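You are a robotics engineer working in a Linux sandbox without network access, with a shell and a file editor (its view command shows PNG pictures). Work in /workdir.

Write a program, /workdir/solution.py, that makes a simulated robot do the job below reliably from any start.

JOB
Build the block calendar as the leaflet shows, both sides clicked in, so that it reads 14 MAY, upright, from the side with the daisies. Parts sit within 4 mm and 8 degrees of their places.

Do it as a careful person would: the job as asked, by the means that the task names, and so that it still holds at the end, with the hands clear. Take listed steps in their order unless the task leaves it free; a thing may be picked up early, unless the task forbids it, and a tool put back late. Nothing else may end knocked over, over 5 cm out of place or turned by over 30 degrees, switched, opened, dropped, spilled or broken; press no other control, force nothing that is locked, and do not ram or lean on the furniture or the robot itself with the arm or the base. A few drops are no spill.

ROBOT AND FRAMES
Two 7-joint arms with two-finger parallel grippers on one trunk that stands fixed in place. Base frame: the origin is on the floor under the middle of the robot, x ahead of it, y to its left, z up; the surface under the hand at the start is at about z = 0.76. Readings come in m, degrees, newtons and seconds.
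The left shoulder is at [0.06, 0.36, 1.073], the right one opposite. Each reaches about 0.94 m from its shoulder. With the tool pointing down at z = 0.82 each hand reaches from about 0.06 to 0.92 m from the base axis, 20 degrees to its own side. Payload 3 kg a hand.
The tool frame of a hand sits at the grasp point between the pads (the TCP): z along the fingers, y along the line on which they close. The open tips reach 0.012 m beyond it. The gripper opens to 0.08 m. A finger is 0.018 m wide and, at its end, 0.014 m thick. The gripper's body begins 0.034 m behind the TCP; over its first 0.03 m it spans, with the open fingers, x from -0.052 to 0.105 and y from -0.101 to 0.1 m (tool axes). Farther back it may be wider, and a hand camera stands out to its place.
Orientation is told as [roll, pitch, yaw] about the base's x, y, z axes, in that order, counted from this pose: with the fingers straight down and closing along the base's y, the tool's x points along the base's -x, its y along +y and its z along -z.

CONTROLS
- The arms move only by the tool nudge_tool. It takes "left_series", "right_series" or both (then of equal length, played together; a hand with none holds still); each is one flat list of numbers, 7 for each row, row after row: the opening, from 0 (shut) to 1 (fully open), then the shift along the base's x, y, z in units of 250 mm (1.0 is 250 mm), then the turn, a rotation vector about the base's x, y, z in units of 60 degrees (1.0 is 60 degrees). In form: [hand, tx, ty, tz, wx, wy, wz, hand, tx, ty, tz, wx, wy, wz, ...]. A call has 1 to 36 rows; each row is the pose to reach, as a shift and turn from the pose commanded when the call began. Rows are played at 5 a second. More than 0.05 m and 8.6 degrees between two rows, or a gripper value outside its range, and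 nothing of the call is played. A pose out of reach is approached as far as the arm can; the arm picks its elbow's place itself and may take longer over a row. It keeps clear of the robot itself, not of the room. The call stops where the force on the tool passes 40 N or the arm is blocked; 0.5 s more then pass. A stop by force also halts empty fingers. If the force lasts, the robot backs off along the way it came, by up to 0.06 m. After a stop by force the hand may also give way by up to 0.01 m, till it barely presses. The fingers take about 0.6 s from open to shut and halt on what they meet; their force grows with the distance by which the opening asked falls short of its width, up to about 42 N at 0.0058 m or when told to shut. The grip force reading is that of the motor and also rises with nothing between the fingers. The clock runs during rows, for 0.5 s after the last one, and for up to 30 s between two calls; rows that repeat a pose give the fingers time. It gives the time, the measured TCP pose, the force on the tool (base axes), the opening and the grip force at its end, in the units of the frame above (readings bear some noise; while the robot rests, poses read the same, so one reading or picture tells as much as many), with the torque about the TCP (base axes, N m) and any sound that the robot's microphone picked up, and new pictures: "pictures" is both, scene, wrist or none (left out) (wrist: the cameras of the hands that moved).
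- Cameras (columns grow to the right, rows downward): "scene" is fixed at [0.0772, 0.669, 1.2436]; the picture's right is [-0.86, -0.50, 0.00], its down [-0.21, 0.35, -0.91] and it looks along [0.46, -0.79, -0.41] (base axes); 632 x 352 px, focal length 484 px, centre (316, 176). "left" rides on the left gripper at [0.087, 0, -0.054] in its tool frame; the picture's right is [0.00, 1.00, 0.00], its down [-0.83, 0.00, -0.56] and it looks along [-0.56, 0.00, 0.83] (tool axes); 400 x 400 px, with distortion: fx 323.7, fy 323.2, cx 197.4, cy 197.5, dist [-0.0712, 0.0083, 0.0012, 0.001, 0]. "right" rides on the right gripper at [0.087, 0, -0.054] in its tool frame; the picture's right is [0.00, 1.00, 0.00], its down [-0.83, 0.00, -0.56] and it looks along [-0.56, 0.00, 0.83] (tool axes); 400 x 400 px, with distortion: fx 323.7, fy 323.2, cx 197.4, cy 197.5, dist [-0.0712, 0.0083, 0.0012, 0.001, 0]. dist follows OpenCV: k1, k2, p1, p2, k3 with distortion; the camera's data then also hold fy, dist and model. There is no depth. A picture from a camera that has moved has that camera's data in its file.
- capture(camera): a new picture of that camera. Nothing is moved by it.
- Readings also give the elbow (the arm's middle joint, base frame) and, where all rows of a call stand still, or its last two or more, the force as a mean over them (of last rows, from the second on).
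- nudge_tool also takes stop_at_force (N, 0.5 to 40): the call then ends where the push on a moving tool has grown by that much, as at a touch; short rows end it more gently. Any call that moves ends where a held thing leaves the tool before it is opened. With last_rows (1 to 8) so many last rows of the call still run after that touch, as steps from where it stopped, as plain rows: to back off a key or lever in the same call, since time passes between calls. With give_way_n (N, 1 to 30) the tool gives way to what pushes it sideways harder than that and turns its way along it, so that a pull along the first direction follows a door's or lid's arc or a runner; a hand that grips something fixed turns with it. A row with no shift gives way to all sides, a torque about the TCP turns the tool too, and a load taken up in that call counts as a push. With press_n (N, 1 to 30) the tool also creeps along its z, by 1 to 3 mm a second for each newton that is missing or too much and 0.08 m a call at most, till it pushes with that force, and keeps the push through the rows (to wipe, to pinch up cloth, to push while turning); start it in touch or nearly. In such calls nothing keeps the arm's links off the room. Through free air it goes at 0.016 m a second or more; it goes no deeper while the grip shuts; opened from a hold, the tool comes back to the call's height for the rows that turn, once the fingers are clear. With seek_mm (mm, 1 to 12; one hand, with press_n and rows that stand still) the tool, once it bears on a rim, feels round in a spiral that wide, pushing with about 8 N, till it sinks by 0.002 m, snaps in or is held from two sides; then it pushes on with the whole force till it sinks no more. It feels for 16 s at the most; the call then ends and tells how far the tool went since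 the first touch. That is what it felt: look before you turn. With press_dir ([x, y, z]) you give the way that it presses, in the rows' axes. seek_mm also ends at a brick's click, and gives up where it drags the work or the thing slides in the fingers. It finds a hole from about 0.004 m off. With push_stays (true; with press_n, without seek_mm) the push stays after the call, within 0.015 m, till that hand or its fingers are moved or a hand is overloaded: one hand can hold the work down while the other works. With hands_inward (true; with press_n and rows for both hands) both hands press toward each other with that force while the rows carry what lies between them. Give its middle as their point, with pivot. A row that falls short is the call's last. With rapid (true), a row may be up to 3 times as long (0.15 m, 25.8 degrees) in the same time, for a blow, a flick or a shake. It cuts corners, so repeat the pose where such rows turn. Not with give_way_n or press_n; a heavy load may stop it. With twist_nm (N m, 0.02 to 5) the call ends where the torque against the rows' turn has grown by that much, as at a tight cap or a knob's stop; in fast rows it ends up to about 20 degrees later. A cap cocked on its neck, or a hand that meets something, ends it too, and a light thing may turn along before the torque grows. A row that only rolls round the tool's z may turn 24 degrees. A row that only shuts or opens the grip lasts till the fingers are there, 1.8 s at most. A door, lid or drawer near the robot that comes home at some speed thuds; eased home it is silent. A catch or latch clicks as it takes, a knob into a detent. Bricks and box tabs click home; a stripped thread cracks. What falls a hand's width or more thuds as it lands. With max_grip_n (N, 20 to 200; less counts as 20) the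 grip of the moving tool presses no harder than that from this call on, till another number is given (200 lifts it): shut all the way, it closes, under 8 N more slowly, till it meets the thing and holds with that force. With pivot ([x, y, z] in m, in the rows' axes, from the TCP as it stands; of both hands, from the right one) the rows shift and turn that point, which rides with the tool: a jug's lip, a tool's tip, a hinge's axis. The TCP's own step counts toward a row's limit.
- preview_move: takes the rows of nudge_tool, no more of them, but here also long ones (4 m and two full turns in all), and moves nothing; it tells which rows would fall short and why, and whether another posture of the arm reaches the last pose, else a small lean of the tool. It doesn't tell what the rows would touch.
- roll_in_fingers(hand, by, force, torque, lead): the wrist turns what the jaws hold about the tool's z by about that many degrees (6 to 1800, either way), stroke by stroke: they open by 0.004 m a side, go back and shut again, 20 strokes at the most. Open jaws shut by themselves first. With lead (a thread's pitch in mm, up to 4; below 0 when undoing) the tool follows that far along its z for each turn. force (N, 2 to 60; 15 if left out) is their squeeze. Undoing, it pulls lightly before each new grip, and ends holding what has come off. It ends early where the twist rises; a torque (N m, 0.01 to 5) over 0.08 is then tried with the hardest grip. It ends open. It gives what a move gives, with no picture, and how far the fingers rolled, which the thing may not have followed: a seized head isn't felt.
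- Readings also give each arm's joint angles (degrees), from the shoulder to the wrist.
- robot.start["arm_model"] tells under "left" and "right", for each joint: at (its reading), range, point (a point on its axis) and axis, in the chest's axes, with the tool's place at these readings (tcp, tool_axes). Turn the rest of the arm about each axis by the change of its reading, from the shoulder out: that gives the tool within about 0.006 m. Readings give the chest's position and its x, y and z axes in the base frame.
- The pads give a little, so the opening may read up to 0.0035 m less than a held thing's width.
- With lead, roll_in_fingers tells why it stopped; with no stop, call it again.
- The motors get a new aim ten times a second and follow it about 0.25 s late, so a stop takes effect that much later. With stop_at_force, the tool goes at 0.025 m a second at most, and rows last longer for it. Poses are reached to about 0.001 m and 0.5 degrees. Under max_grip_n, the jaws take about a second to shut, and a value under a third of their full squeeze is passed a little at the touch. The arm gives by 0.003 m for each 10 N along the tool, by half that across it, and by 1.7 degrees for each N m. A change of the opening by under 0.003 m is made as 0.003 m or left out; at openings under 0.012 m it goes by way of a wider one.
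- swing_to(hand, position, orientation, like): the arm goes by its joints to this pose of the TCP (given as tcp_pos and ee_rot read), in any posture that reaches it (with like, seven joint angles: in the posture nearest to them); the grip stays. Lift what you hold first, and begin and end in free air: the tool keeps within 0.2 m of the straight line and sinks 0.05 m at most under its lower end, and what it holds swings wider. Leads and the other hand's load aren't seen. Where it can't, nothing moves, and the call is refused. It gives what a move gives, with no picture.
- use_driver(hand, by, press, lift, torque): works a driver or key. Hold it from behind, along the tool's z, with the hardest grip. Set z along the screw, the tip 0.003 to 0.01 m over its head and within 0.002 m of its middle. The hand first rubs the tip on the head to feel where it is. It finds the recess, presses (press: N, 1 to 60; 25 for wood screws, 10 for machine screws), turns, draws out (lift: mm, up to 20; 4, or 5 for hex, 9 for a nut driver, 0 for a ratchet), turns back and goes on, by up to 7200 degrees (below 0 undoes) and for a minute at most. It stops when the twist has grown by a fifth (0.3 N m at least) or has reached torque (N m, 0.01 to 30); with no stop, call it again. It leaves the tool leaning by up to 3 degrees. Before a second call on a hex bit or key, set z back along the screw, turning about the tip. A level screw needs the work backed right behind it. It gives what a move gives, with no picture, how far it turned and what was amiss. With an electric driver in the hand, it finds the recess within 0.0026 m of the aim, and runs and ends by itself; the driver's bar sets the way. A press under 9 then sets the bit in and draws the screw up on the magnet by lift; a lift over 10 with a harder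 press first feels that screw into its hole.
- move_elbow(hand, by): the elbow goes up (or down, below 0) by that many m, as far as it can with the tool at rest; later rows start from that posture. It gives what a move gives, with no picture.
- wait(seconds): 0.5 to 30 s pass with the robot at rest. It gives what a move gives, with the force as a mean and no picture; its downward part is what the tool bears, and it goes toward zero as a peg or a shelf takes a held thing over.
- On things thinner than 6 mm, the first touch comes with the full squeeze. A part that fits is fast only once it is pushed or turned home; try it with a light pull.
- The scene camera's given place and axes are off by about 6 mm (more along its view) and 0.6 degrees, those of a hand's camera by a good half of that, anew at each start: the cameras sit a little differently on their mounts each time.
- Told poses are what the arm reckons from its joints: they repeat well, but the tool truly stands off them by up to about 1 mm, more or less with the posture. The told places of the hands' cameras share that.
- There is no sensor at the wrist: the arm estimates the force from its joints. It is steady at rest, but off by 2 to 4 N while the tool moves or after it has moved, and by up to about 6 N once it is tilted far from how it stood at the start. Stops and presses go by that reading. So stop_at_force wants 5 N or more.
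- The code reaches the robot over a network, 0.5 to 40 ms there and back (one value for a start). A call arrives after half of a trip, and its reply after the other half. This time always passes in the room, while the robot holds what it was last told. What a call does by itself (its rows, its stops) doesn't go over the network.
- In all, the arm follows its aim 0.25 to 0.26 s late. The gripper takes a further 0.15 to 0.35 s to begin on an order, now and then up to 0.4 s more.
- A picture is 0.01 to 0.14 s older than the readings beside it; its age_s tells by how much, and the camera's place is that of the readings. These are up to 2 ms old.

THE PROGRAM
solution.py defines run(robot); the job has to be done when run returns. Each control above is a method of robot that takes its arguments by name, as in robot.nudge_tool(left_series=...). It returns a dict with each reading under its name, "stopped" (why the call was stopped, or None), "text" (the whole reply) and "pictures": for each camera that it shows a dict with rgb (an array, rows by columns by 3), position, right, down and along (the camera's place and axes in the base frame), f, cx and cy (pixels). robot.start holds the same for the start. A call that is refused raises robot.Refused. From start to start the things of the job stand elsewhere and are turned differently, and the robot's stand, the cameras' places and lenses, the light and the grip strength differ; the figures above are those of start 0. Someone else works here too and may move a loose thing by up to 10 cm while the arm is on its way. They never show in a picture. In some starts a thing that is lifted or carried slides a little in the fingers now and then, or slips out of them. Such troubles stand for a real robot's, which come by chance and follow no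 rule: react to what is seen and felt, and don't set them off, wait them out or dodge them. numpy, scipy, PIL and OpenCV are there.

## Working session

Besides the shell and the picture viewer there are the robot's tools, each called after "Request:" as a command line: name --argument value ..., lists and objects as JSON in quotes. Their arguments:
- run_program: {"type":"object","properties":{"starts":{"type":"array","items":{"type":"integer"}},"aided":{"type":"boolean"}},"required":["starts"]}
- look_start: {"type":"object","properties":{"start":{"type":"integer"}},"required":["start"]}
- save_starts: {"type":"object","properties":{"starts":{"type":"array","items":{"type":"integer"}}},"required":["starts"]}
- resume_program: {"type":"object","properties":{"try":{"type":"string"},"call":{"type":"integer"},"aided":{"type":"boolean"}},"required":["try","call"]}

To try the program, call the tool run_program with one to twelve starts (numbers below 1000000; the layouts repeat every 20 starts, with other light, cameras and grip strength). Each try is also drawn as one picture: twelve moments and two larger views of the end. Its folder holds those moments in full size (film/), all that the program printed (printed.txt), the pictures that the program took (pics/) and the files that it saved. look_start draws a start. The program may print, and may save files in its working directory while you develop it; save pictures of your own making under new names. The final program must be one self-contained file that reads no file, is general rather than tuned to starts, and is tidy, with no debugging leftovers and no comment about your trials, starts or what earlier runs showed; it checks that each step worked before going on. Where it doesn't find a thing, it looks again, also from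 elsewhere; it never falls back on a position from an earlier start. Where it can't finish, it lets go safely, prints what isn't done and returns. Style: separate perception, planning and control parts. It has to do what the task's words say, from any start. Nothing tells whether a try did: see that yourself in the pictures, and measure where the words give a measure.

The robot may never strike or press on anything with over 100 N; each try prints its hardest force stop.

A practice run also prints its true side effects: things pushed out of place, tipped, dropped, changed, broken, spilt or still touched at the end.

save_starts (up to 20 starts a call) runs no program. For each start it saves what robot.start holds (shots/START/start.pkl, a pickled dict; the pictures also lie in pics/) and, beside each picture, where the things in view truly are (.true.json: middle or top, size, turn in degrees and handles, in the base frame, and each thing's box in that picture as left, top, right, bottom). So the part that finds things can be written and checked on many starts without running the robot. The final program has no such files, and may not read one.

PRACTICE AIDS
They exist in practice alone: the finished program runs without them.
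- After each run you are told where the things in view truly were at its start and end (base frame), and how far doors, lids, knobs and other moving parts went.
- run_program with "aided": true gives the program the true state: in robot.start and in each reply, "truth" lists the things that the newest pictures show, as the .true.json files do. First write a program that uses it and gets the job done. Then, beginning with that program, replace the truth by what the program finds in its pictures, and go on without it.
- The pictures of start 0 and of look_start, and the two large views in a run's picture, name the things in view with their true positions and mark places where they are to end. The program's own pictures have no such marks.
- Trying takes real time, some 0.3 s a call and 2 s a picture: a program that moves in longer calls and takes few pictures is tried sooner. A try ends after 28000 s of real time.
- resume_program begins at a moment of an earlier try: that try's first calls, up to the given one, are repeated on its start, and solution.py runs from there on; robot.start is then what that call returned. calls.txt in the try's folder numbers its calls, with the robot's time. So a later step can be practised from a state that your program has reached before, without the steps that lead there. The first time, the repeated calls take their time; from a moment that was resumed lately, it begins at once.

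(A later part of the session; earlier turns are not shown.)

```bash
cd /workdir; cat src/20_percept.py src/22_mount.py; cut -c1-160 src/23_marks.py; cat src/24_find.py
```

```text
# ======================================================================================
# Perception
# ======================================================================================

# Colours as (log red/green, log blue/green), with their spread along and across the hue.
COLOURS = {
    "teal": (-0.42, -0.10, 0.11, 0.08), "cream": (0.05, -0.12, 0.10, 0.07),
    "wood": (0.24, -0.39, 0.11, 0.06), "green": (-0.39, -0.62, 0.18, 0.10),
    "orange": (0.46, -0.76, 0.15, 0.08), "yellow": (0.15, -1.05, 0.28, 0.09),
    "pink": (0.47, 0.04, 0.14, 0.08), "blue": (-0.46, 0.30, 0.14, 0.08),
    "purple": (0.42, 0.68, 0.22, 0.10),
}
# What a colour may pass for from afar, where it is thin or in glare, and how much that counts.
LOOKALIKES = [("orange", "wood", 0.5), ("pink", "cream", 0.3), ("wood", "cream", 0.3),
              ("yellow", "cream", 0.25)]


def camera_pose(shot):
    """The place that a picture's camera is told to have: x right, y down, z along its view."""
    axes = np.column_stack([shot["right"], shot["down"], shot["along"]])
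    return pose(shot["position"], Rotation.from_matrix(axes).as_matrix())


class Picture:
    """A picture of a hand's camera, freed of distortion."""

    def __init__(self, shot, mount, tool, gap):
        lens = np.array([[shot["f"], 0, shot["cx"]], [0, shot.get("fy", shot["f"]), shot["cy"]],
                         [0, 0, 1.0]])
        height, width = shot["rgb"].shape[:2]
        maps = cv2.initUndistortRectifyMap(lens, np.array(shot.get("dist", np.zeros(5))), None,
                                           lens, (width, height), cv2.CV_32FC1)
        self.rgb = cv2.remap(shot["rgb"].astype(np.float32), *maps, cv2.INTER_CUBIC,
                             borderMode=cv2.BORDER_REPLICATE).clip(0, 255)
        self.told = camera_pose(shot)
        self.lens, self.size, self.tool, self.mount = lens, np.array([width, height]), tool, mount
        self.fingers = finger_boxes(gap).moved(tool)
        self.is_overview = (TABLE_HEIGHT - self.told[2, 3]) / self.told[2, 2] > 0.27
        self._likeness = None

    @property
    def camera(self):
        return self.told @ self.mount.correction

    def homogeneous(self, points):
        camera = self.camera
        return (np.asarray(points) - camera[:3, 3]) @ camera[:3, :3] @ self.lens.T

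    def project(self, points):
        scaled = self.homogeneous(points)
        return scaled[..., :2] / np.maximum(scaled[..., 2:], 1e-3)

    def on_plane(self, pixels, height):
        """Where the pixels' rays meet the level plane at that height."""
        camera = self.camera
        rays = np.insert(pixels, 2, 1.0, axis=1) @ np.linalg.inv(self.lens).T @ camera[:3, :3].T
        return camera[:3, 3] + rays * ((height - camera[2, 3]) / np.minimum(rays[:, 2:], -1e-3))

    def shows(self, points, blockers=None, border=3):
        """Tells for each point whether it is in the picture and not hidden."""
        pixels = self.project(points)
        seen = ((pixels > border) & (pixels < self.size - 1 - border)).all(1)
        hiders = [self.fingers.grown(self.mount.slack)] + ([blockers] if blockers else [])
        seen[seen] = ~Boxes.union(hiders).hide(points[seen], self.camera[:3, 3])
        return seen

    def likeness(self, colour):
        """For each pixel, how probable it is that it has that colour."""
        if self._likeness is None:
            self._likeness = classify_colours(self.rgb, LOOKALIKES if self.is_overview else [])
        return self._likeness[colour]


def sample(image, pixels, interpolation=cv2.INTER_LINEAR):
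    """The image's values at an array of pixels that has at least two leading axes."""
    grid = pixels.reshape(len(pixels), -1, 2).astype(np.float32)
    values = cv2.remap(image, grid, None, interpolation, borderMode=cv2.BORDER_REPLICATE)
    return values.reshape(pixels.shape[:-1] + image.shape[2:])


def classify_colours(rgb, lookalikes):
    """The colours' probabilities in a picture, whose cast is judged by the board's teal."""
    smooth = np.sqrt(cv2.GaussianBlur(rgb * rgb, (0, 0), 1.2))
    logs = np.log(smooth + 4)
    chroma = np.dstack([logs[..., 0] - logs[..., 1], logs[..., 2] - logs[..., 1]])
    cast = chroma - np.float32(COLOURS["teal"][:2])
    board = (np.abs(cast) < 0.2).all(2) & (smooth[..., 1] > 25) & (smooth[..., 1] < 245)
    if board.sum() > 3000:
        chroma -= 0.7 * np.median(cast[board], axis=0)
    noise = (2.5 / (smooth[..., 1] + 4)) ** 2
    glare = 0.1 * np.clip((smooth.max(2) - 235) / 20, 0, 1)
    scores = {}
    for name, (red, blue, along, across) in COLOURS.items():
        hue = unit(np.float32([red, blue]))
        offset = chroma - np.float32([red, blue])
        radial, lateral = offset @ hue, offset @ np.float32([-hue[1], hue[0]])
        misfit = (radial ** 2 / (along ** 2 + noise + glare * (radial < 0) * (red ** 2 + blue ** 2))
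                  + lateral ** 2 / (across ** 2 + noise + 0.1 * glare))
        scores[name] = (1 + misfit / 8) ** -5
    total = sum(scores.values()) + 0.002
    likeness = {name: (score / total).astype(np.float32) for name, score in scores.items()}
    for name, other, share in lookalikes:
        likeness[name] = likeness[name] + np.float32(share * scores[other] / total)
    return likeness


def spread(shift, spin, axes=np.eye(3)):
    """The uncertainty of a pose: millimetres along and degrees about the given axes."""
    scales = np.concatenate([np.broadcast_to(shift, 3) * MM, np.radians(np.broadcast_to(spin, 3))])
    return np.kron(np.eye(2), axes) * scales


class Traces:
    """The contrast across short pieces of a shape's edges, as the pictures show it."""

    STEP = 0.5
    PIECE = 14
    SAMPLES = np.linspace(-0.9, 0.9, 9)

    def __init__(self, shape, frame, pictures, blockers, reach):
        self.offsets = np.arange(-reach, reach + self.STEP / 2, self.STEP)
        blockers = Boxes.union([shape.solids.moved(frame), blockers])
        found = [self._trace(shape, frame, picture, blockers) for picture in pictures]
        self.slopes, self.contrast, self.weights = (np.concatenate(field) for field in zip(*found))

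    def _trace(self, shape, frame, picture, blockers):
        ends = apply(frame, shape.edges)
        lengths = np.linalg.norm(np.diff(picture.project(ends), axis=1)[:, 0], axis=1)
        lengths[(picture.homogeneous(ends)[..., 2] < 0.01).any(1)] = 0
        counts = np.where(lengths < 7, 0, np.clip(np.round(lengths / self.PIECE), 1, 30))
        edge = np.repeat(np.arange(len(ends)), counts.astype(int))
        rank = np.arange(len(edge)) - np.searchsorted(edge, edge)
        share = (1 - 4 / lengths[edge]) / counts[edge]
        along = (2 / lengths[edge])[:, None] + share[:, None] * (
            rank[:, None] + 0.5 + self.SAMPLES / 2)
        points = ends[edge, :1] + along[..., None] * np.diff(ends, axis=1)[edge]
        seen = picture.shows(points[:, ::4].reshape(-1, 3), blockers).reshape(-1, 3).all(1)
        insets = shape.edge_insets(apply(inverse(frame), picture.camera[:3, 3]))
        points = (points + (insets @ frame[:3, :3].T)[edge, None])[seen]
        if not len(points):
            return np.zeros((0, 6)), np.zeros((0, len(self.offsets))), np.zeros(0)

        pixels = picture.project(points)
        way = pixels[:, -1] - pixels[:, 0]
        length = np.linalg.norm(way, axis=1)
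        normal = way[:, ::-1] * (-1, 1) / length[:, None]
        steps = np.arange(-2, len(self.offsets) + 2) * self.STEP + self.offsets[0]
        grid = pixels[:, :, None] + normal[:, None, None] * steps[:, None]
        profile = sample(picture.rgb, grid).mean(1)
        change = np.linalg.norm(profile[:, 4:] - profile[:, :-4], axis=2)
        contrast = change / (3.0 + 0.02 * profile[:, 2:-2].mean(2))

        middle = points[:, len(self.SAMPLES) // 2]
        nudged = picture.project(middle[:, None] + np.eye(3) * 1e-5)
        slope = ((nudged - picture.project(middle)[:, None]) @ normal[..., None])[..., 0] / 1e-5
        slopes = np.hstack([slope, np.cross(middle - frame[:3, 3], slope)])
        return slopes, contrast, np.minimum(length / self.PIECE, 1.2)

    def best_twist(self, uncertainty):
        """Tries a grid of poses for the one that lays the most edge on contrast."""
        effect = self.slopes @ uncertainty
        directions = np.linalg.svd(effect * self.weights[:, None], full_matrices=False)[2][:3]
        grids = []
        for direction in directions:
            pixels = max(np.percentile(np.abs(effect @ direction), 85), 1e-3)
            count = int(min(2.5 * pixels, self.offsets[-1]) / 1.2)
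            grids.append(np.arange(-count, count + 1) * 1.2 / pixels)
        trials = np.stack(np.meshgrid(*grids), -1).reshape(-1, 3) @ directions
        merit = np.pad(self.contrast / (self.contrast + 4), ((0, 0), (1, 1)), constant_values=0.2)
        index = (trials @ effect.T - self.offsets[0]) / self.STEP + 1.5
        index = np.clip(index, 0, merit.shape[1] - 1).astype(int)
        score = merit[np.arange(len(merit)), index] @ self.weights / self.weights.sum()
        return uncertainty @ trials[np.argmax(score - 0.004 * (trials ** 2).sum(1))]

    def matches(self, twist, tolerance):
        """For each piece the place and the strength of the peak that fits this twist best."""
        before, peak, after = self.contrast[:, :-2], self.contrast[:, 1:-1], self.contrast[:, 2:]
        places = self.offsets[1:-1] + self.STEP / 2 * (before - after) / np.minimum(
            before - 2 * peak + after, -1e-6)
        strength = np.where((peak > before) & (peak >= after), np.clip((peak - 1) / 2, 0, 1), 0)
        nearness = np.exp(-0.5 * ((places - (self.slopes @ twist)[:, None]) / tolerance) ** 2)
        best = np.arange(len(peak)), np.argmax(strength * np.sqrt(peak) * nearness, axis=1)
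        return places[best], strength[best]


class Sighting:
    """A fitted pose.

    support: the share of the visible edges that the pictures bear out
    length: how many pieces of edge are visible
    colour: the share of the visible faces that has the part's colour
    """

    def __init__(self, frame, support=0.0, length=0.0, information=np.zeros((6, 6))):
        self.pose, self.support, self.length, self.information = frame, support, length, information
        self.colour = self.in_view = 0.0

    @property
    def merit(self):
        return self.support * min(self.colour / 0.7, 1.0) * min(self.in_view / 0.5, 1.0)


def fit_edges(shape, guess, pictures, uncertainty, blockers, reach=14):
    """The pose near the guess at which the shape's edges lie on those in the pictures."""
    traces = Traces(shape, guess, pictures, blockers, reach)
    if len(traces.weights) < 6:
        return Sighting(guess)
    frame = twisted(guess, traces.best_twist(uncertainty))
    prior = np.linalg.inv(uncertainty @ uncertainty.T)
    for tolerance in (2.5, 1.5, 1.0):
        traces = Traces(shape, frame, pictures, blockers, 5)
        if len(traces.weights) < 6:
            return Sighting(guess)
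        twist, drift = np.zeros(6), twist_between(guess, frame)
        for _ in range(4):
            places, strength = traces.matches(twist, tolerance)
            misfit = (places - traces.slopes @ twist) / tolerance
            weights = traces.weights * strength / (1 + (2 * misfit) ** 2) ** 1.5 / 0.6 ** 2
            information = traces.slopes.T @ (traces.slopes * weights[:, None])
            twist = np.linalg.solve(information + prior,
                                    traces.slopes.T @ (weights * places) - prior @ drift)
        frame = twisted(frame, twist)
    borne_out = np.minimum(2 * strength, 1) * (np.abs(places - traces.slopes @ twist) < 1.0)
    length = traces.weights.sum()
    return Sighting(frame, borne_out @ traces.weights / length, length, information)


def colour_share(part, frame, pictures, blockers):
    """How much of what should be the part has its colour, and how much of it is in view."""
    points = apply(frame, part.shape.skin)
    values, in_view = [], 0.0
    for picture in pictures:
        seen = picture.shows(points, blockers)
        if seen.any():
            values.append(sample(picture.likeness(part.colour), picture.project(points[seen])[None]))
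            in_view = max(in_view, seen.mean())
    return (float(np.hstack(values).mean()) if values else 0.0), in_view


def colour_candidates(part, floor, picture, allowed, count=4):
    """Poses of the part, lying at that height at any heading, that cover its colour."""
    shape, likeness = part.shape, picture.likeness(part.colour)
    rotation, period = shape.stance, shape.period
    pixels = np.argwhere(likeness[::2, ::2] > 0.3)[:, ::-1] * 2.0
    middle = rotation @ shape.blocks.centres[0]
    centres = picture.on_plane(pixels, floor + shape.depth(rotation) + middle[2])
    pitch = max(2.5 * MM, np.sort(shape.half)[1] / 6)
    cells = np.unique(np.round(centres[allowed(centres), :2] / pitch), axis=0)
    if not len(cells):
        return []
    centres = np.insert(cells * pitch, 2, centres[0, 2], axis=1)
    headings = np.arange(0, period, 6.0)
    base = picture.homogeneous(centres).astype(np.float32)
    scores = np.zeros((len(centres), len(headings)))
    for column, angle in enumerate(headings):
        offsets = (shape.skin - shape.blocks.centres[0]) @ (turn(EZ, angle) @ rotation).T
        scaled = base[:, None] + (offsets @ picture.camera[:3, :3] @ picture.lens.T).astype("f4")
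        pixels = scaled[..., :2] / scaled[..., 2:]
        inside = ((pixels > 0) & (pixels < picture.size - 1)).all(2)
        scores[:, column] = np.where(inside, sample(likeness, pixels), 0.25).mean(1)
    found = []
    while len(found) < count and scores.max() > 0.4:
        row, column = np.unravel_index(scores.argmax(), scores.shape)
        turned = turn(EZ, headings[column]) @ rotation
        found.append(pose(centres[row] - turned @ shape.blocks.centres[0], turned))
        near = np.linalg.norm(centres - centres[row], axis=1) < shape.radius / 4
        alike = np.abs((headings - headings[column] + period / 2) % period - period / 2) < 15
        scores[np.ix_(near, alike)] = 0
    return found


def find_board(pictures):
    """The board's pose from the teal in the pictures, or None if its outline isn't whole."""
    pitch, height = 3 * MM, TABLE_HEIGHT + BOARD_SIZE[2]
    x, y = np.meshgrid(np.arange(0.1, 1.2, pitch), np.arange(-0.8, 0.8, pitch), indexing="ij")
    points = np.stack([x, y, np.full_like(x, height)], -1)
    teal = np.zeros(x.shape, np.float32)
    for picture in pictures:
        seen = picture.shows(points.reshape(-1, 3)).reshape(x.shape)
        teal = np.maximum(teal, seen * sample(picture.likeness("teal"), picture.project(points)))
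    mask = cv2.morphologyEx(np.uint8(teal > 0.5), cv2.MORPH_OPEN, np.ones((5, 5), np.uint8))
    count, labels, stats, _ = cv2.connectedComponentsWithStats(mask)
    if count < 2:
        return None
    patch = points[labels == 1 + stats[1:, cv2.CC_STAT_AREA].argmax()][:, :2]
    corners = cv2.boxPoints(cv2.minAreaRect(np.float32(patch / MM))) * MM
    short, long = sorted(np.diff(corners[:3], axis=0), key=np.linalg.norm)
    if np.abs(np.linalg.norm([long, short], axis=1) - BOARD_SIZE[:2]).max() > 0.025:
        return None
    right = unit(long) * -np.sign(long[1])
    return pose((*corners.mean(0), height), turn(EZ, heading(right)))


class Mount:
    """How a hand's camera truly sits: a correction to the place that it is told to have."""

    def __init__(self):
        self.correction = np.eye(4)
        self.slack = 6 * MM

    def calibrate(self, pictures, scene, floor_doubt):
        """Makes pictures of the plinth from different sides agree. Returns its pose, or None."""
        plinth, blockers = scene.poses[PLINTH], scene.things(without=[PLINTH])
        doubts = spread((4, 4, 8), 0.6), spread((20, 20, floor_doubt / MM), (0.15, 0.15, 10))
        prior = np.diag(np.concatenate([np.diag(doubt) for doubt in doubts]) ** -2)
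        level = BASE.resting(turn(EZ, heading(plinth[:, 0])), *plinth[:2, 3], scene.floor)
        for doubt, reach in ((spread(5, (1, 1, 2)), 24), (spread(1.5, 1), 8), (spread(1, 1), 6)):
            fits = [(picture, fit_edges(BASE, plinth, [picture], doubt, blockers, reach))
                    for picture in pictures]
            terms = [self._equations(picture, fit, plinth) for picture, fit in fits
                     if fit.support > 0.5]
            if len(terms) < 4:
                break
            slopes, misfits = (np.array(field) for field in zip(*terms))
            drift = np.concatenate([twist_between(np.eye(4), self.correction),
                                    twist_between(level, plinth)])
            weights = np.ones(len(terms))
            for _ in range(5):
                change = np.linalg.solve(
                    np.einsum("n,nij,nik->jk", weights, slopes, slopes) + prior,
                    np.einsum("n,nij,ni->j", weights, slopes, misfits) - prior @ drift)
                left_over = np.linalg.norm(misfits - slopes @ change, axis=1)
                weights = 1 / (1 + (left_over / 4) ** 2)
            self.correction = self.correction @ twisted(np.eye(4), change[:6])
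            plinth = twisted(plinth, change[6:])
        else:
            if (left_over < 5).sum() >= max(4, len(pictures) - 2):
                self.slack = 1.5 * MM
                return plinth
        self.correction = np.eye(4)
        return None

    @staticmethod
    def _equations(picture, fit, plinth):
        """How one sighting depends on the mount's and the plinth's errors, in its own sigmas."""
        axes, eye = picture.camera[:3, :3], picture.camera[:3, 3]
        lever = np.cross(axes.T, plinth[:3, 3] - eye).T
        effect = np.block([[axes, lever], [np.zeros((3, 3)), axes]])
        scatter = np.linalg.inv(fit.information + np.eye(6)) + spread(0.25, 0.1) ** 2
        weight = np.linalg.inv(np.linalg.cholesky(scatter))
        return weight @ np.hstack([-effect, np.eye(6)]), weight @ twist_between(plinth, fit.pose)


DIGITS = """
....+++.... .....++.... ....+++.... ....+++.... ......+++.. ....+++.... .+++++++++.
..+#####... ...+###.... ..+#####+.. ..######+.. .....####.. ...#####+.. .#########.
..###+###.. ..#####.... .+##+++##+. .+##++###.. ....+####.. ..##+.+##.. .++++++###.
.+##...##.. .+#++##.... .+##...##+. .##+...##+. ....#####.. .+##...+... .......##..
.##+...##+. ....+##.... .......##+. .......##+. ...+#++##.. .##+....... ......+#+..
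.##+...##+. ....+##.... ......+##+. ......###.. ...#+.+##.. .##++##+... ......##...
.##+...###. ....+##.... .....+###.. ....####... ..##..+##.. .########.. .....##+...
.##+...###. ....+##.... ....+###... ....####+.. .+#+..+##.. .###...##+. ....+##....
.##+...##+. ....+##.... ...+##+.... .......##+. .##...###.. .##+...###. ....##+....
.##+...##+. ....+##.... ..+##+..... .......###. +#########+ .##+...+##. ....##.....
.+##...##.. ....+##.... .+##+...... .##+...###. +#########+ .+##...##+. ...+##.....
..##++###.. ..+.+##+... .####+++++. .####+###+. ......+##.. ..###+###.. ...###.....
..+#####... .#########. .#########. ..######+.. ......+##.. ...#####+.. ...###.....
....+++.... .+++++++++. .++++++++.. ....+++.... .......++.. ........... ...++......
"""
MONTHS = """
.....................+.......... ...+++..++...++.++...+..++++++.. .....++........+.......+....+...
....+##...##+...##+..##..+#+.... ...+##+.#+...##.##+..#+.##++++.. .....###.##...+#.##....##..+#+..
....+##+..##+..+###..+#+.##..... ....+#+.#+...##.###..#+.#+...... .....+##.##...##.##....+#++##...
....+###.+##+..+#+#+..####+..... .....#+.#+...##.###+.#+.##...... ......##.##...##.##.....####....
....+###+###+..##+##...###...... .....#+.#+...##.#++#+#+.#####+.. ......##.##...##.##......##+....
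....+#+###+#+.+##+##...##+...... .....#+.#+...#+.#+.###+.##...... ......##.##...##.##......##.....
....+#+###+##.###+##+..##....... .+#++#+.##..+#+.#+..##+.##...... ...+++##.##+.+##.##+.....##.....
....+#++##+##+##...##..##+...... .+####..+####+..#+..+#+.######.. ...####+.+#####+.####++..##.....
.....+..+..+++++...++..++....... ................................ ....+++....+++....+++++...+.....
"""


def glyphs(names, cell, drawing):
    """The drawn glyphs by name, each as its pixel's size and its picture, two pixels a cell."""
    columns = zip(*(line.split() for line in drawing.strip().splitlines()))
    inks = [np.float32([[".+#".index(sign) for sign in row] for row in rows]) for rows in columns]
    return {name: (cell / 2, cv2.resize(-ink, None, fx=2, fy=2)) for name, ink in zip(names, inks)}


GLYPHS = {**glyphs("0123467", 2 * MM, DIGITS), **glyphs(["MAY", "JUNE", "JULY"], 1 * MM, MONTHS)}


def mark_evidence(shape, frame, mark, picture, blockers):
    """Above 0 where the picture shows the mark on that face, below 0 where it shows another."""
    name, normal, up = mark
    pitch, glyph = GLYPHS[name]
    middle = normal * abs(shape.half @ normal)
    to_eye = apply(inverse(frame), picture.camera[:3, 3]) - middle
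    sharpness = pitch * picture.lens[0, 0] * (to_eye @ normal) / (to_eye @ to_eye)
    if sharpness < 0.15:
        return 0.0
    down, across = (np.arange(size + 4) - (size + 3) / 2 for size in glyph.shape)
    points = apply(frame, middle + pitch * (across[:, None] * np.cross(up, normal)
                                            - down[:, None, None] * up))
    if picture.shows(points[2:-2:4, 2:-2:4].reshape(-1, 3), blockers).mean() < 0.85:
        return 0.0
    patch = sample(picture.rgb, picture.project(points)).sum(2)
    match = cv2.matchTemplate(patch, glyph, cv2.TM_CCOEFF_NORMED).max()
    return min(sharpness / 0.6, 1.0) * (max(match, 0.0) ** 2 - 0.4)


def read_marks(part, frame, pictures, blockers):
    """Turns a fitted pose so that the part's marks are where the pictures show them.

    Returns that pose and its lead over the next best way to turn it.
    """
    options = [frame @ same for same in part.shape.symmetries]
    scores = np.array([sum(mark_evidence(part.shape, option, mark, picture, blockers)
                           for mark in part.marks for picture in pictures) for option in options])
    second, best = np.argsort(scores)[-2:]
    return options[best], scores[best] - max(scores[second], 0.0)


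SEEN = 0.5
READ = 0.2


def view_blockers(scene, without):
    return Boxes.union([scene.things(without, "solids"), LEAFLET.moved(scene.board)])


def refine(part, guess, pictures, scene, uncertainty, reach=14):
    """The part as the pictures show it near the guess."""
    blockers = view_blockers(scene, [part])
    sighting = fit_edges(part.shape, guess, pictures, uncertainty, blockers, reach)
    sighting.colour, sighting.in_view = colour_share(part, sighting.pose, pictures, blockers)
    return sighting


def track(part, guess, pictures, scene):
    """The part near the guess: at rest and level where that fits, else however it stands."""
    level = refine(part, scene.settled(part, guess), pictures, scene,
                   spread((3, 3, 0.4), (0.3, 0.3, 4)))
    if level.support > (0.68 if tilt(guess) < 2 else 0.85):
        return level
    free = refine(part, guess, pictures, scene, spread(3, 6))
    distance, angle = distance_and_angle(level.pose, free.pose)
    doubt = 0.25 if distance < 3.5 * MM and angle < 5 else 0.12
    return level if level.merit > free.merit - doubt else free


def track_calendar(pictures, scene):
    """The plinth near its known pose, fitted together with the sides that are clicked in."""
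    sides = [part for part in scene.built if part.shape is SIDE]
    whole = copy.copy(BASE)
    whole.edges = np.concatenate([apply(part.place, part.shape.edges) for part in [PLINTH] + sides])
    whole.solids = Boxes.union(part.shape.solids.moved(part.place) for part in [PLINTH] + sides)
    blockers = view_blockers(scene, [PLINTH] + sides)
    sighting = fit_edges(whole, scene.settled(PLINTH, scene.poses[PLINTH]), pictures,
                         spread((3, 3, 0.5), (0.2, 0.2, 2)), blockers, 18)
    sighting.colour, in_view = colour_share(PLINTH, sighting.pose, pictures, blockers)
    sighting.colour, sighting.in_view = 2 * sighting.colour, max(in_view, sighting.length / 60)
    return sighting


def track_load(part, guess, picture, scene):
    """The held part. Between the pads it is apt to slide down or to turn, and hardly else.

    One picture leaves open how far off it is, so it's taken to have slid no more than it must.
    """
    across = picture.tool[:3, 1]
    lever = guess[:3, 3] - apply(picture.tool, 5 * MM * EZ)
    sink, swing = np.append(-EZ * MM, (0, 0, 0)), np.radians([*np.cross(across, lever), *across])
    play = spread((0.15, 0.5, 0.15), (0.4, 0.1, 0.4), picture.tool[:3, :3])
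    near = refine(part, guess, [picture], scene, np.column_stack([play, sink, swing]), 18)
    if near.support > 0.85:
        return near
    loose = np.column_stack([2 * play, 3 * sink, 5 * swing])
    tries = [refine(part, twisted(guess, depth * sink + angle * swing), [picture], scene, loose, 28)
             for depth in (0, 5, 10) for angle in (0, 12, -12)]
    best = max(tries, key=lambda sighting: sighting.support)
    return near if near.support > best.support - 0.08 else best


def search(part, pictures, scene, around=None):
    """The best sighting of the part lying on the board, on the plinth or close by.

    around: where it was last seen, if it can only have been moved from there by someone's hand
    """
    shape, others = part.shape, scene.things([part])
    slack = max(picture.mount.slack for picture in pictures) / MM
    blockers = view_blockers(scene, [part])
    floors = [(scene.floor, lambda points: scene.within_reach(points, shape.radius))]
    if part is not PLINTH and PLINTH in scene.poses and around is None:
        floors += [(scene.poses[PLINTH][2, 3] + level, scene.over_plinth) for level in LEVELS[:2]]
    sightings = []
    for picture, (floor, region) in itertools.product(pictures, floors):
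        def allowed(points):
            inside = region(points)
            if around is not None:
                inside &= np.linalg.norm(points - around[:3, 3], axis=1) < 0.13
            for spot in scene.refuted[part]:
                inside &= np.linalg.norm(points - spot, axis=1) > 0.02
            inside[inside] = ~blockers.hide(points[inside], picture.camera[:3, 3])
            return inside

        for guess in colour_candidates(part, floor, picture, allowed):
            guess = scene.settled(part, guess)
            if shape.blocks.clearance(guess, others)[0] > -(3 + slack) * MM:
                sightings.append(refine(part, guess, pictures, scene,
                                        spread((2 + slack, 2 + slack, slack), (2, 2, 6))))
    return max(sightings, key=lambda sighting: sighting.merit, default=Sighting(np.eye(4)))
```

```bash
cd /workdir; cat src/40_control.py src/50_cell.py
```

```text
# ======================================================================================
# Control
# ======================================================================================

class Setback(Exception):
    """A step didn't go as planned; looking and planning again may help."""


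Load = collections.namedtuple("Load", "part pose width")


class Hand:
    """One arm with its gripper and its camera."""

    ROW_SHIFT, ROW_TURN, ROWS, CALL_TURN = 0.25, 60.0, 36, 150.0

    def __init__(self, robot, name):
        start = robot.start
        self.robot, self.name = robot, name
        chest = pose(start["chest position"], np.array(start["chest axes"]).T)
        self.kinematics = Kinematics(start["arm_model"][name], chest)
        self.mount = Mount()
        self.load = None
        self.clicks = 0
        self.side = np.sign(self.kinematics.shoulder[1])
        self._note(start)
        self.opening = min(self.gap, WIDEST_GAP)
        self.aim, self._readings = self.tool, 1
        self.camera_on_tool = inverse(self.tool) @ camera_pose(start["pictures"][name])

    def _note(self, reply):
        angles = Rotation.from_euler("xyz", reply[self.name + "_ee_rot"], degrees=True)
        self.tool = pose(reply[self.name + "_tcp_pos"], angles.as_matrix() @ TOOL_DOWN)
        self.gap = reply[self.name + "_finger_gap"]
        self.reply = reply
        self.clicks += any(sound in str(reply.get("heard")) for sound in ("snap", "click"))

    def body(self):
        """The hand and what it carries, as boxes in the tool's frame."""
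        carried = [self.load.part.shape.blocks.moved(self.load.pose)] if self.load else []
        return Boxes.union([hand_boxes(self.gap)] + carried)

    @property
    def lost_load(self):
        return self.load is not None and self.gap < self.load.width - 4 * MM

    def check_hold(self):
        if self.lost_load:
            raise Setback(f"the {self.load.part.name} slipped out of the fingers")

    def picture(self, shot):
        tool = camera_pose(shot) @ inverse(self.camera_on_tool)
        return Picture(shot, self.mount, tool, self.gap)

    def look(self):
        return self.picture(self.robot.capture(camera=self.name)["pictures"][self.name])

    def _call(self, frames, **options):
        """One call of rows. Rows count from the pose last asked for, so that is kept as aim."""
        rows = []
        for frame in frames:
            twist = twist_between(self.aim, frame)
            rows += [self.opening / WIDEST_GAP, *twist[:3] / self.ROW_SHIFT,
                     *np.degrees(twist[3:]) / self.ROW_TURN]
        options[self.name + "_series"] = [round(float(value), 6) for value in rows]
        try:
            self._note(self.robot.nudge_tool(**options))
        except self.robot.Refused as refusal:
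            raise Setback(f"the {self.name} hand refused a move ({refusal})") from refusal
        distance, angle = distance_and_angle(frames[-1], self.tool)
        if self.reply["stopped"] or "press_n" in options or distance > 4 * MM or angle > 3:
            self.aim, self._readings = self.tool, 1
            return False
        self._readings += 1
        share = max(1 / self._readings, 0.08)
        self.aim = twisted(frames[-1], share * twist_between(frames[-1], self.tool))
        return True

    def _play(self, frames, **options):
        """Runs the tool through the poses. Tells whether it got to the last one."""
        frames = list(frames)
        while frames:
            count = 1
            while (count < min(len(frames), self.ROWS)
                   and distance_and_angle(self.aim, frames[count])[1] < self.CALL_TURN):
                count += 1
            if not self._call(frames[:count], **options):
                return False
            frames = frames[count:]
        return True

    def _eased(self, start, end, stride, angle):
        """The rows of one leg, short ones at its two ends."""
        count = self.kinematics.steps(start, end, stride, angle)
        lengths = np.concatenate([[0.35], np.ones(count - 1), [0.5, 0.15]])
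        return list(self.kinematics.between(start, end, np.cumsum(lengths) / lengths.sum()))

    def travel(self, waypoints):
        """Goes along waypoints in free air, more gently with a load."""
        stride, angle = (0.022, 6.5) if self.load else (0.04, 8.0)
        frames = []
        for start, end in zip([self.aim] + waypoints[1:], waypoints[1:]):
            frames += self._eased(start, end, stride, angle)
        if not self._play(frames + frames[-1:]):
            self.check_hold()
            raise Setback(f"the {self.name} hand didn't get where it was going")

    def glide(self, goal, stride=0.008):
        """Goes straight to a pose nearby. Tells whether it got there."""
        return self._play(self._eased(self.aim, goal, stride, 3.0))

    def rise(self, height=HOVER):
        self.glide(shifted(self.aim, height * EZ))

    def feel(self, *goals, force=7.0, stride=5 * MM):
        """Goes slowly through the poses, until it touches something. Tells whether it did."""
        frames = self.kinematics.along([self.aim, *goals], stride, 1.5)
        return not self._play([*frames, frames[-1]], stop_at_force=force)

    def set_gap(self, gap):
        self.opening = float(np.clip(gap, 0, WIDEST_GAP))
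        self._call([self.aim])
        self._call([self.aim] * 2)

    def press(self, force):
        """Pushes down until that force is met, and eases off again."""
        self.feel(shifted(self.aim, -0.035 * EZ), force=force, stride=1.3 * MM)

    def seek(self):
        """Bears lightly on a rim and feels round for the hole. Eases off at the end."""
        self._call([self.aim] * 3, press_n=10, press_dir=[0, 0, -1], seek_mm=3)
        if not self.reply["stopped"]:
            self.press(5)


class Cell:
    """Both hands and the scene: gets a hand somewhere safely and keeps the scene up to date."""

    CLOSE_UP = (0.15, 0.19)

    def __init__(self, robot):
        self.hands = [Hand(robot, "left"), Hand(robot, "right")]
        self.first_pictures = [hand.picture(robot.start["pictures"][hand.name])
                               for hand in self.hands]
        self.scene = None
        self.active = self.hands[0]

    def other(self, hand):
        return self.hands[1 - self.hands.index(hand)]

    def obstacles(self, hand):
        return self.scene.obstacles([hand.load.part] if hand.load else [])

    def route(self, hand, goal):
        other = self.other(hand)
        obstacles = Boxes.union([self.obstacles(hand), other.body().moved(other.aim)])
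        waypoints = plan_route(hand.kinematics, hand.aim, goal, hand.body(), obstacles)
        if waypoints is None:
            raise Setback(f"the {hand.name} hand has no clear way")
        return waypoints

    def park(self, hand):
        home = tool_pose((0.42, 0.52 * hand.side, 1.05), 0)
        if distance_and_angle(hand.aim, home)[0] > 0.02:
            hand.travel(self.route(hand, home))

    def move(self, hand, goal):
        self.park(self.other(hand))
        self.active = hand
        hand.travel(self.route(hand, goal))

    def look_at(self, points, distances=CLOSE_UP, hands=None, earlier=(), without=(),
                facing=None):
        """A picture that shows as much of the points as it can, unlike the earlier pictures."""
        scene, target, options = self.scene, np.mean(points, axis=0), []
        blockers = view_blockers(scene, without)
        for hand in hands or self.hands:
            frames = viewpoints(hand, target, distances, self.obstacles(hand))
            if hand is self.active and not earlier and aims_at(hand, target, max(distances)):
                frames = np.concatenate([frames, hand.aim[None]])
            cameras = frames @ hand.camera_on_tool
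            hidden = np.array([blockers.hide(points, eye).mean() for eye in cameras[:, :3, 3]])
            costs = effort(hand, frames) + 25 * hidden + 4 * (hand is not self.active)
            if facing is not None:
                costs += 60 * (cameras[:, :3, 2] @ facing)
            for picture in earlier:
                costs += 40 * np.maximum(cameras[:, :3, 2] @ picture.camera[:3, 2] - 0.75, 0)
            options += zip(costs, itertools.repeat(hand), frames)
        for _, hand, frame in sorted(options, key=lambda option: option[0])[:8]:
            try:
                if distance_and_angle(frame, hand.aim) > (1 * MM, 0):
                    self.move(hand, frame)
                return hand.look()
            except Setback:
                if hand.reply["stopped"]:
                    raise
        raise Setback("no hand gets a view")

    def look_at_front(self, earlier):
        """A picture that shows the calendar's date and month."""
        faces = np.array([(x, -13, z) for x in (-34, 0, 34) for z in (3, 20, 44)]) * MM
        return self.look_at(apply(self.scene.poses[PLINTH], faces), earlier=earlier,
                            facing=-self.scene.poses[PLINTH][:3, 1])

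    def find_board(self):
        pictures = list(self.first_pictures)
        for ahead in (0.58, 0.7, 0.47):
            for hand in self.hands:
                hand.travel([hand.aim, tool_pose((ahead, 0.2 * hand.side, 1.14), 0, 18)])
                pictures.append(hand.look())
            board = find_board(pictures)
            if board is not None:
                self.scene = Scene(board)
                return
        raise Setback("the work board isn't in sight")

    def scan(self, hand, shift=0):
        """Pictures from above of the hand's half of the board."""
        spots = [(-hand.side * along, shift, 0) for along in (0.21, 0.04)]
        return [self.look_at(apply(self.scene.board, [spot]), (0.3, 0.34), [hand])
                for spot in spots]

    def calibrate(self, hand, floor_doubt):
        """Finds the plinth and, from views all round it, how the hand's camera sits."""
        scene = self.scene
        for _ in range(3):
            overview = self.scan(hand)
            sighting = search(PLINTH, overview, scene)
            if sighting.merit < SEEN:
                overview = self.scan(hand, 0.04) + self.scan(self.other(hand), 0.04)
                sighting = search(PLINTH, overview, scene)
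            if sighting.merit < SEEN:
                continue
            scene.poses[PLINTH] = sighting.pose
            pictures = []
            for view in calibration_views(hand, sighting.pose[:3, 3], scene.obstacles()):
                self.move(hand, view)
                pictures.append(hand.look())
            plinth = hand.mount.calibrate(pictures, scene, floor_doubt)
            if plinth is not None:
                scene.poses[PLINTH] = plinth
                floor = plinth[2, 3] - BASE.depth(np.eye(3))
                scene.move_board(shifted(scene.board, (floor - scene.floor) * EZ))
                return overview
        raise Setback("the plinth isn't seen well enough")

    def survey(self):
        """Finds the board, sets up both cameras and notes where the parts lie."""
        self.find_board()
        scene = self.scene
        for side, seat in zip((RIGHT_SIDE, LEFT_SIDE), RACK_SEATS):
            scene.poses[side] = scene.rack @ seat
        pictures = self.calibrate(self.hands[0], 1 * MM) + self.calibrate(self.hands[1], 0.2 * MM)
        board = fit_edges(BOARD, scene.board, pictures, spread((4, 4, 0.1), (0.01, 0.01, 0.5)),
                          view_blockers(scene, []))
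        scene.move_board(pose((*board.pose[:2, 3], scene.floor), levelled(board.pose[:3, :3])))
        self.observe(pictures)

    def observe(self, pictures, wanted=None):
        """Brings the scene up to date with the pictures. Returns the parts that they show."""
        scene, seen = self.scene, set()
        held = [hand.load.part for hand in self.hands if hand.load]
        calendar = track_calendar(pictures, scene)
        if calendar.merit > SEEN and calendar.length > 25:
            scene.move_plinth(calendar.pose)
            seen.add(PLINTH)
        for part in reversed(STEPS):
            if part in held or (part is not wanted and (part in scene.built or part.shape is SIDE)):
                continue
            if self._follow(part, pictures, part is wanted):
                seen.add(part)
        return seen

    def _follow(self, part, pictures, wanted):
        """Looks for the part where it was, and elsewhere in the pictures if it isn't there."""
        scene, known = self.scene, self.scene.poses.get(part)
        sighting = Sighting(None) if known is None else track(part, known, pictures, scene)
        if sighting.merit < (0.75 if wanted and part not in scene.built else SEEN):
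            found = search(part, pictures, scene, None if wanted else known)
            if found.merit > max(sighting.merit + 0.1, SEEN if wanted or known is None else 0.75):
                sighting = max(found, track(part, found.pose, pictures, scene),
                               key=lambda option: option.merit + 0.05 * (option is not found))
                scene.read.discard(part)
                known = None
        if sighting.merit < SEEN:
            if wanted and sighting.in_view > 0.7 and sighting.colour < 0.25:
                scene.forget(part)
            return False
        if wanted or sighting.in_view > 0.8 or known is None:
            scene.poses[part] = sighting.pose
        return True

    def hunt(self, part):
        """Looks for a part whose whereabouts aren't known: nearby first, then all over."""
        rounds = [lambda: [self.active.look()]] + [
            functools.partial(self.scan, hand, shift) for shift in (0, 0.07, -0.07)
            for hand in (self.active, self.other(self.active))]
        for take_pictures in rounds:
            if part in self.observe(take_pictures(), part):
                return
        raise Setback(f"the {part.name} isn't in sight")

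    def locate(self, part):
        """Looks at the part from close by until its pose, and what it reads, are sure."""
        scene, pictures, suspect = self.scene, [], None
        for _ in range(7):
            if part not in scene.poses:
                self.hunt(part)
                pictures, suspect = [], scene.poses[part][:3, 3]
            before = scene.poses[part]
            picture = self.look_at(apply(before, part.shape.corners), earlier=pictures,
                                   without=[part])
            pictures.append(picture)
            if part not in self.observe([picture], part):
                if len(pictures) > 2:
                    scene.forget(part)
                if part not in scene.poses and suspect is not None:
                    scene.refuted[part].append(suspect)
            elif distance_and_angle(before, scene.poses[part])[0] > 0.02:
                pictures = []
            elif self._sure_of(part, pictures):
                scene.refuted[part].clear()
                return
        raise Setback(f"the {part.name} isn't seen well enough")

    def _sure_of(self, part, pictures):
        """A part that seems to lean is believed only when seen so from two sides."""
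        scene = self.scene
        if tilt(scene.poses[part]) > 2:
            if len(pictures) < 2:
                return False
            sighting = track(part, scene.poses[part], pictures, scene)
            if sighting.merit > SEEN:
                scene.poses[part] = sighting.pose
        return self.reads(part, pictures)

    def reads(self, part, pictures):
        """Sets the part's pose by its marks. Tells whether it is known which face is which."""
        scene = self.scene
        if part.marks:
            frame, lead = read_marks(part, scene.poses[part], pictures, view_blockers(scene, [part]))
            if lead > READ:
                scene.poses[part] = frame
                scene.read.add(part)
        return not part.marks or part in scene.read

    def locate_calendar(self):
        """Looks at the calendar, and for it if it has been moved."""
        scene, pictures = self.scene, []
        for attempt in range(4):
            pictures.append(self.look_at(apply(scene.poses[PLINTH], BASE.corners), (0.2, 0.3),
                                         earlier=pictures, without=[PLINTH] + scene.built))
            if PLINTH in self.observe(pictures[-1:]):
                return
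            lone = Scene(scene.board)
            sighting = search(PLINTH, pictures[-1:], lone)
            if sighting.merit > 0.35:
                scene.move_plinth(sighting.pose)
        raise Setback("the calendar isn't seen well enough")
```

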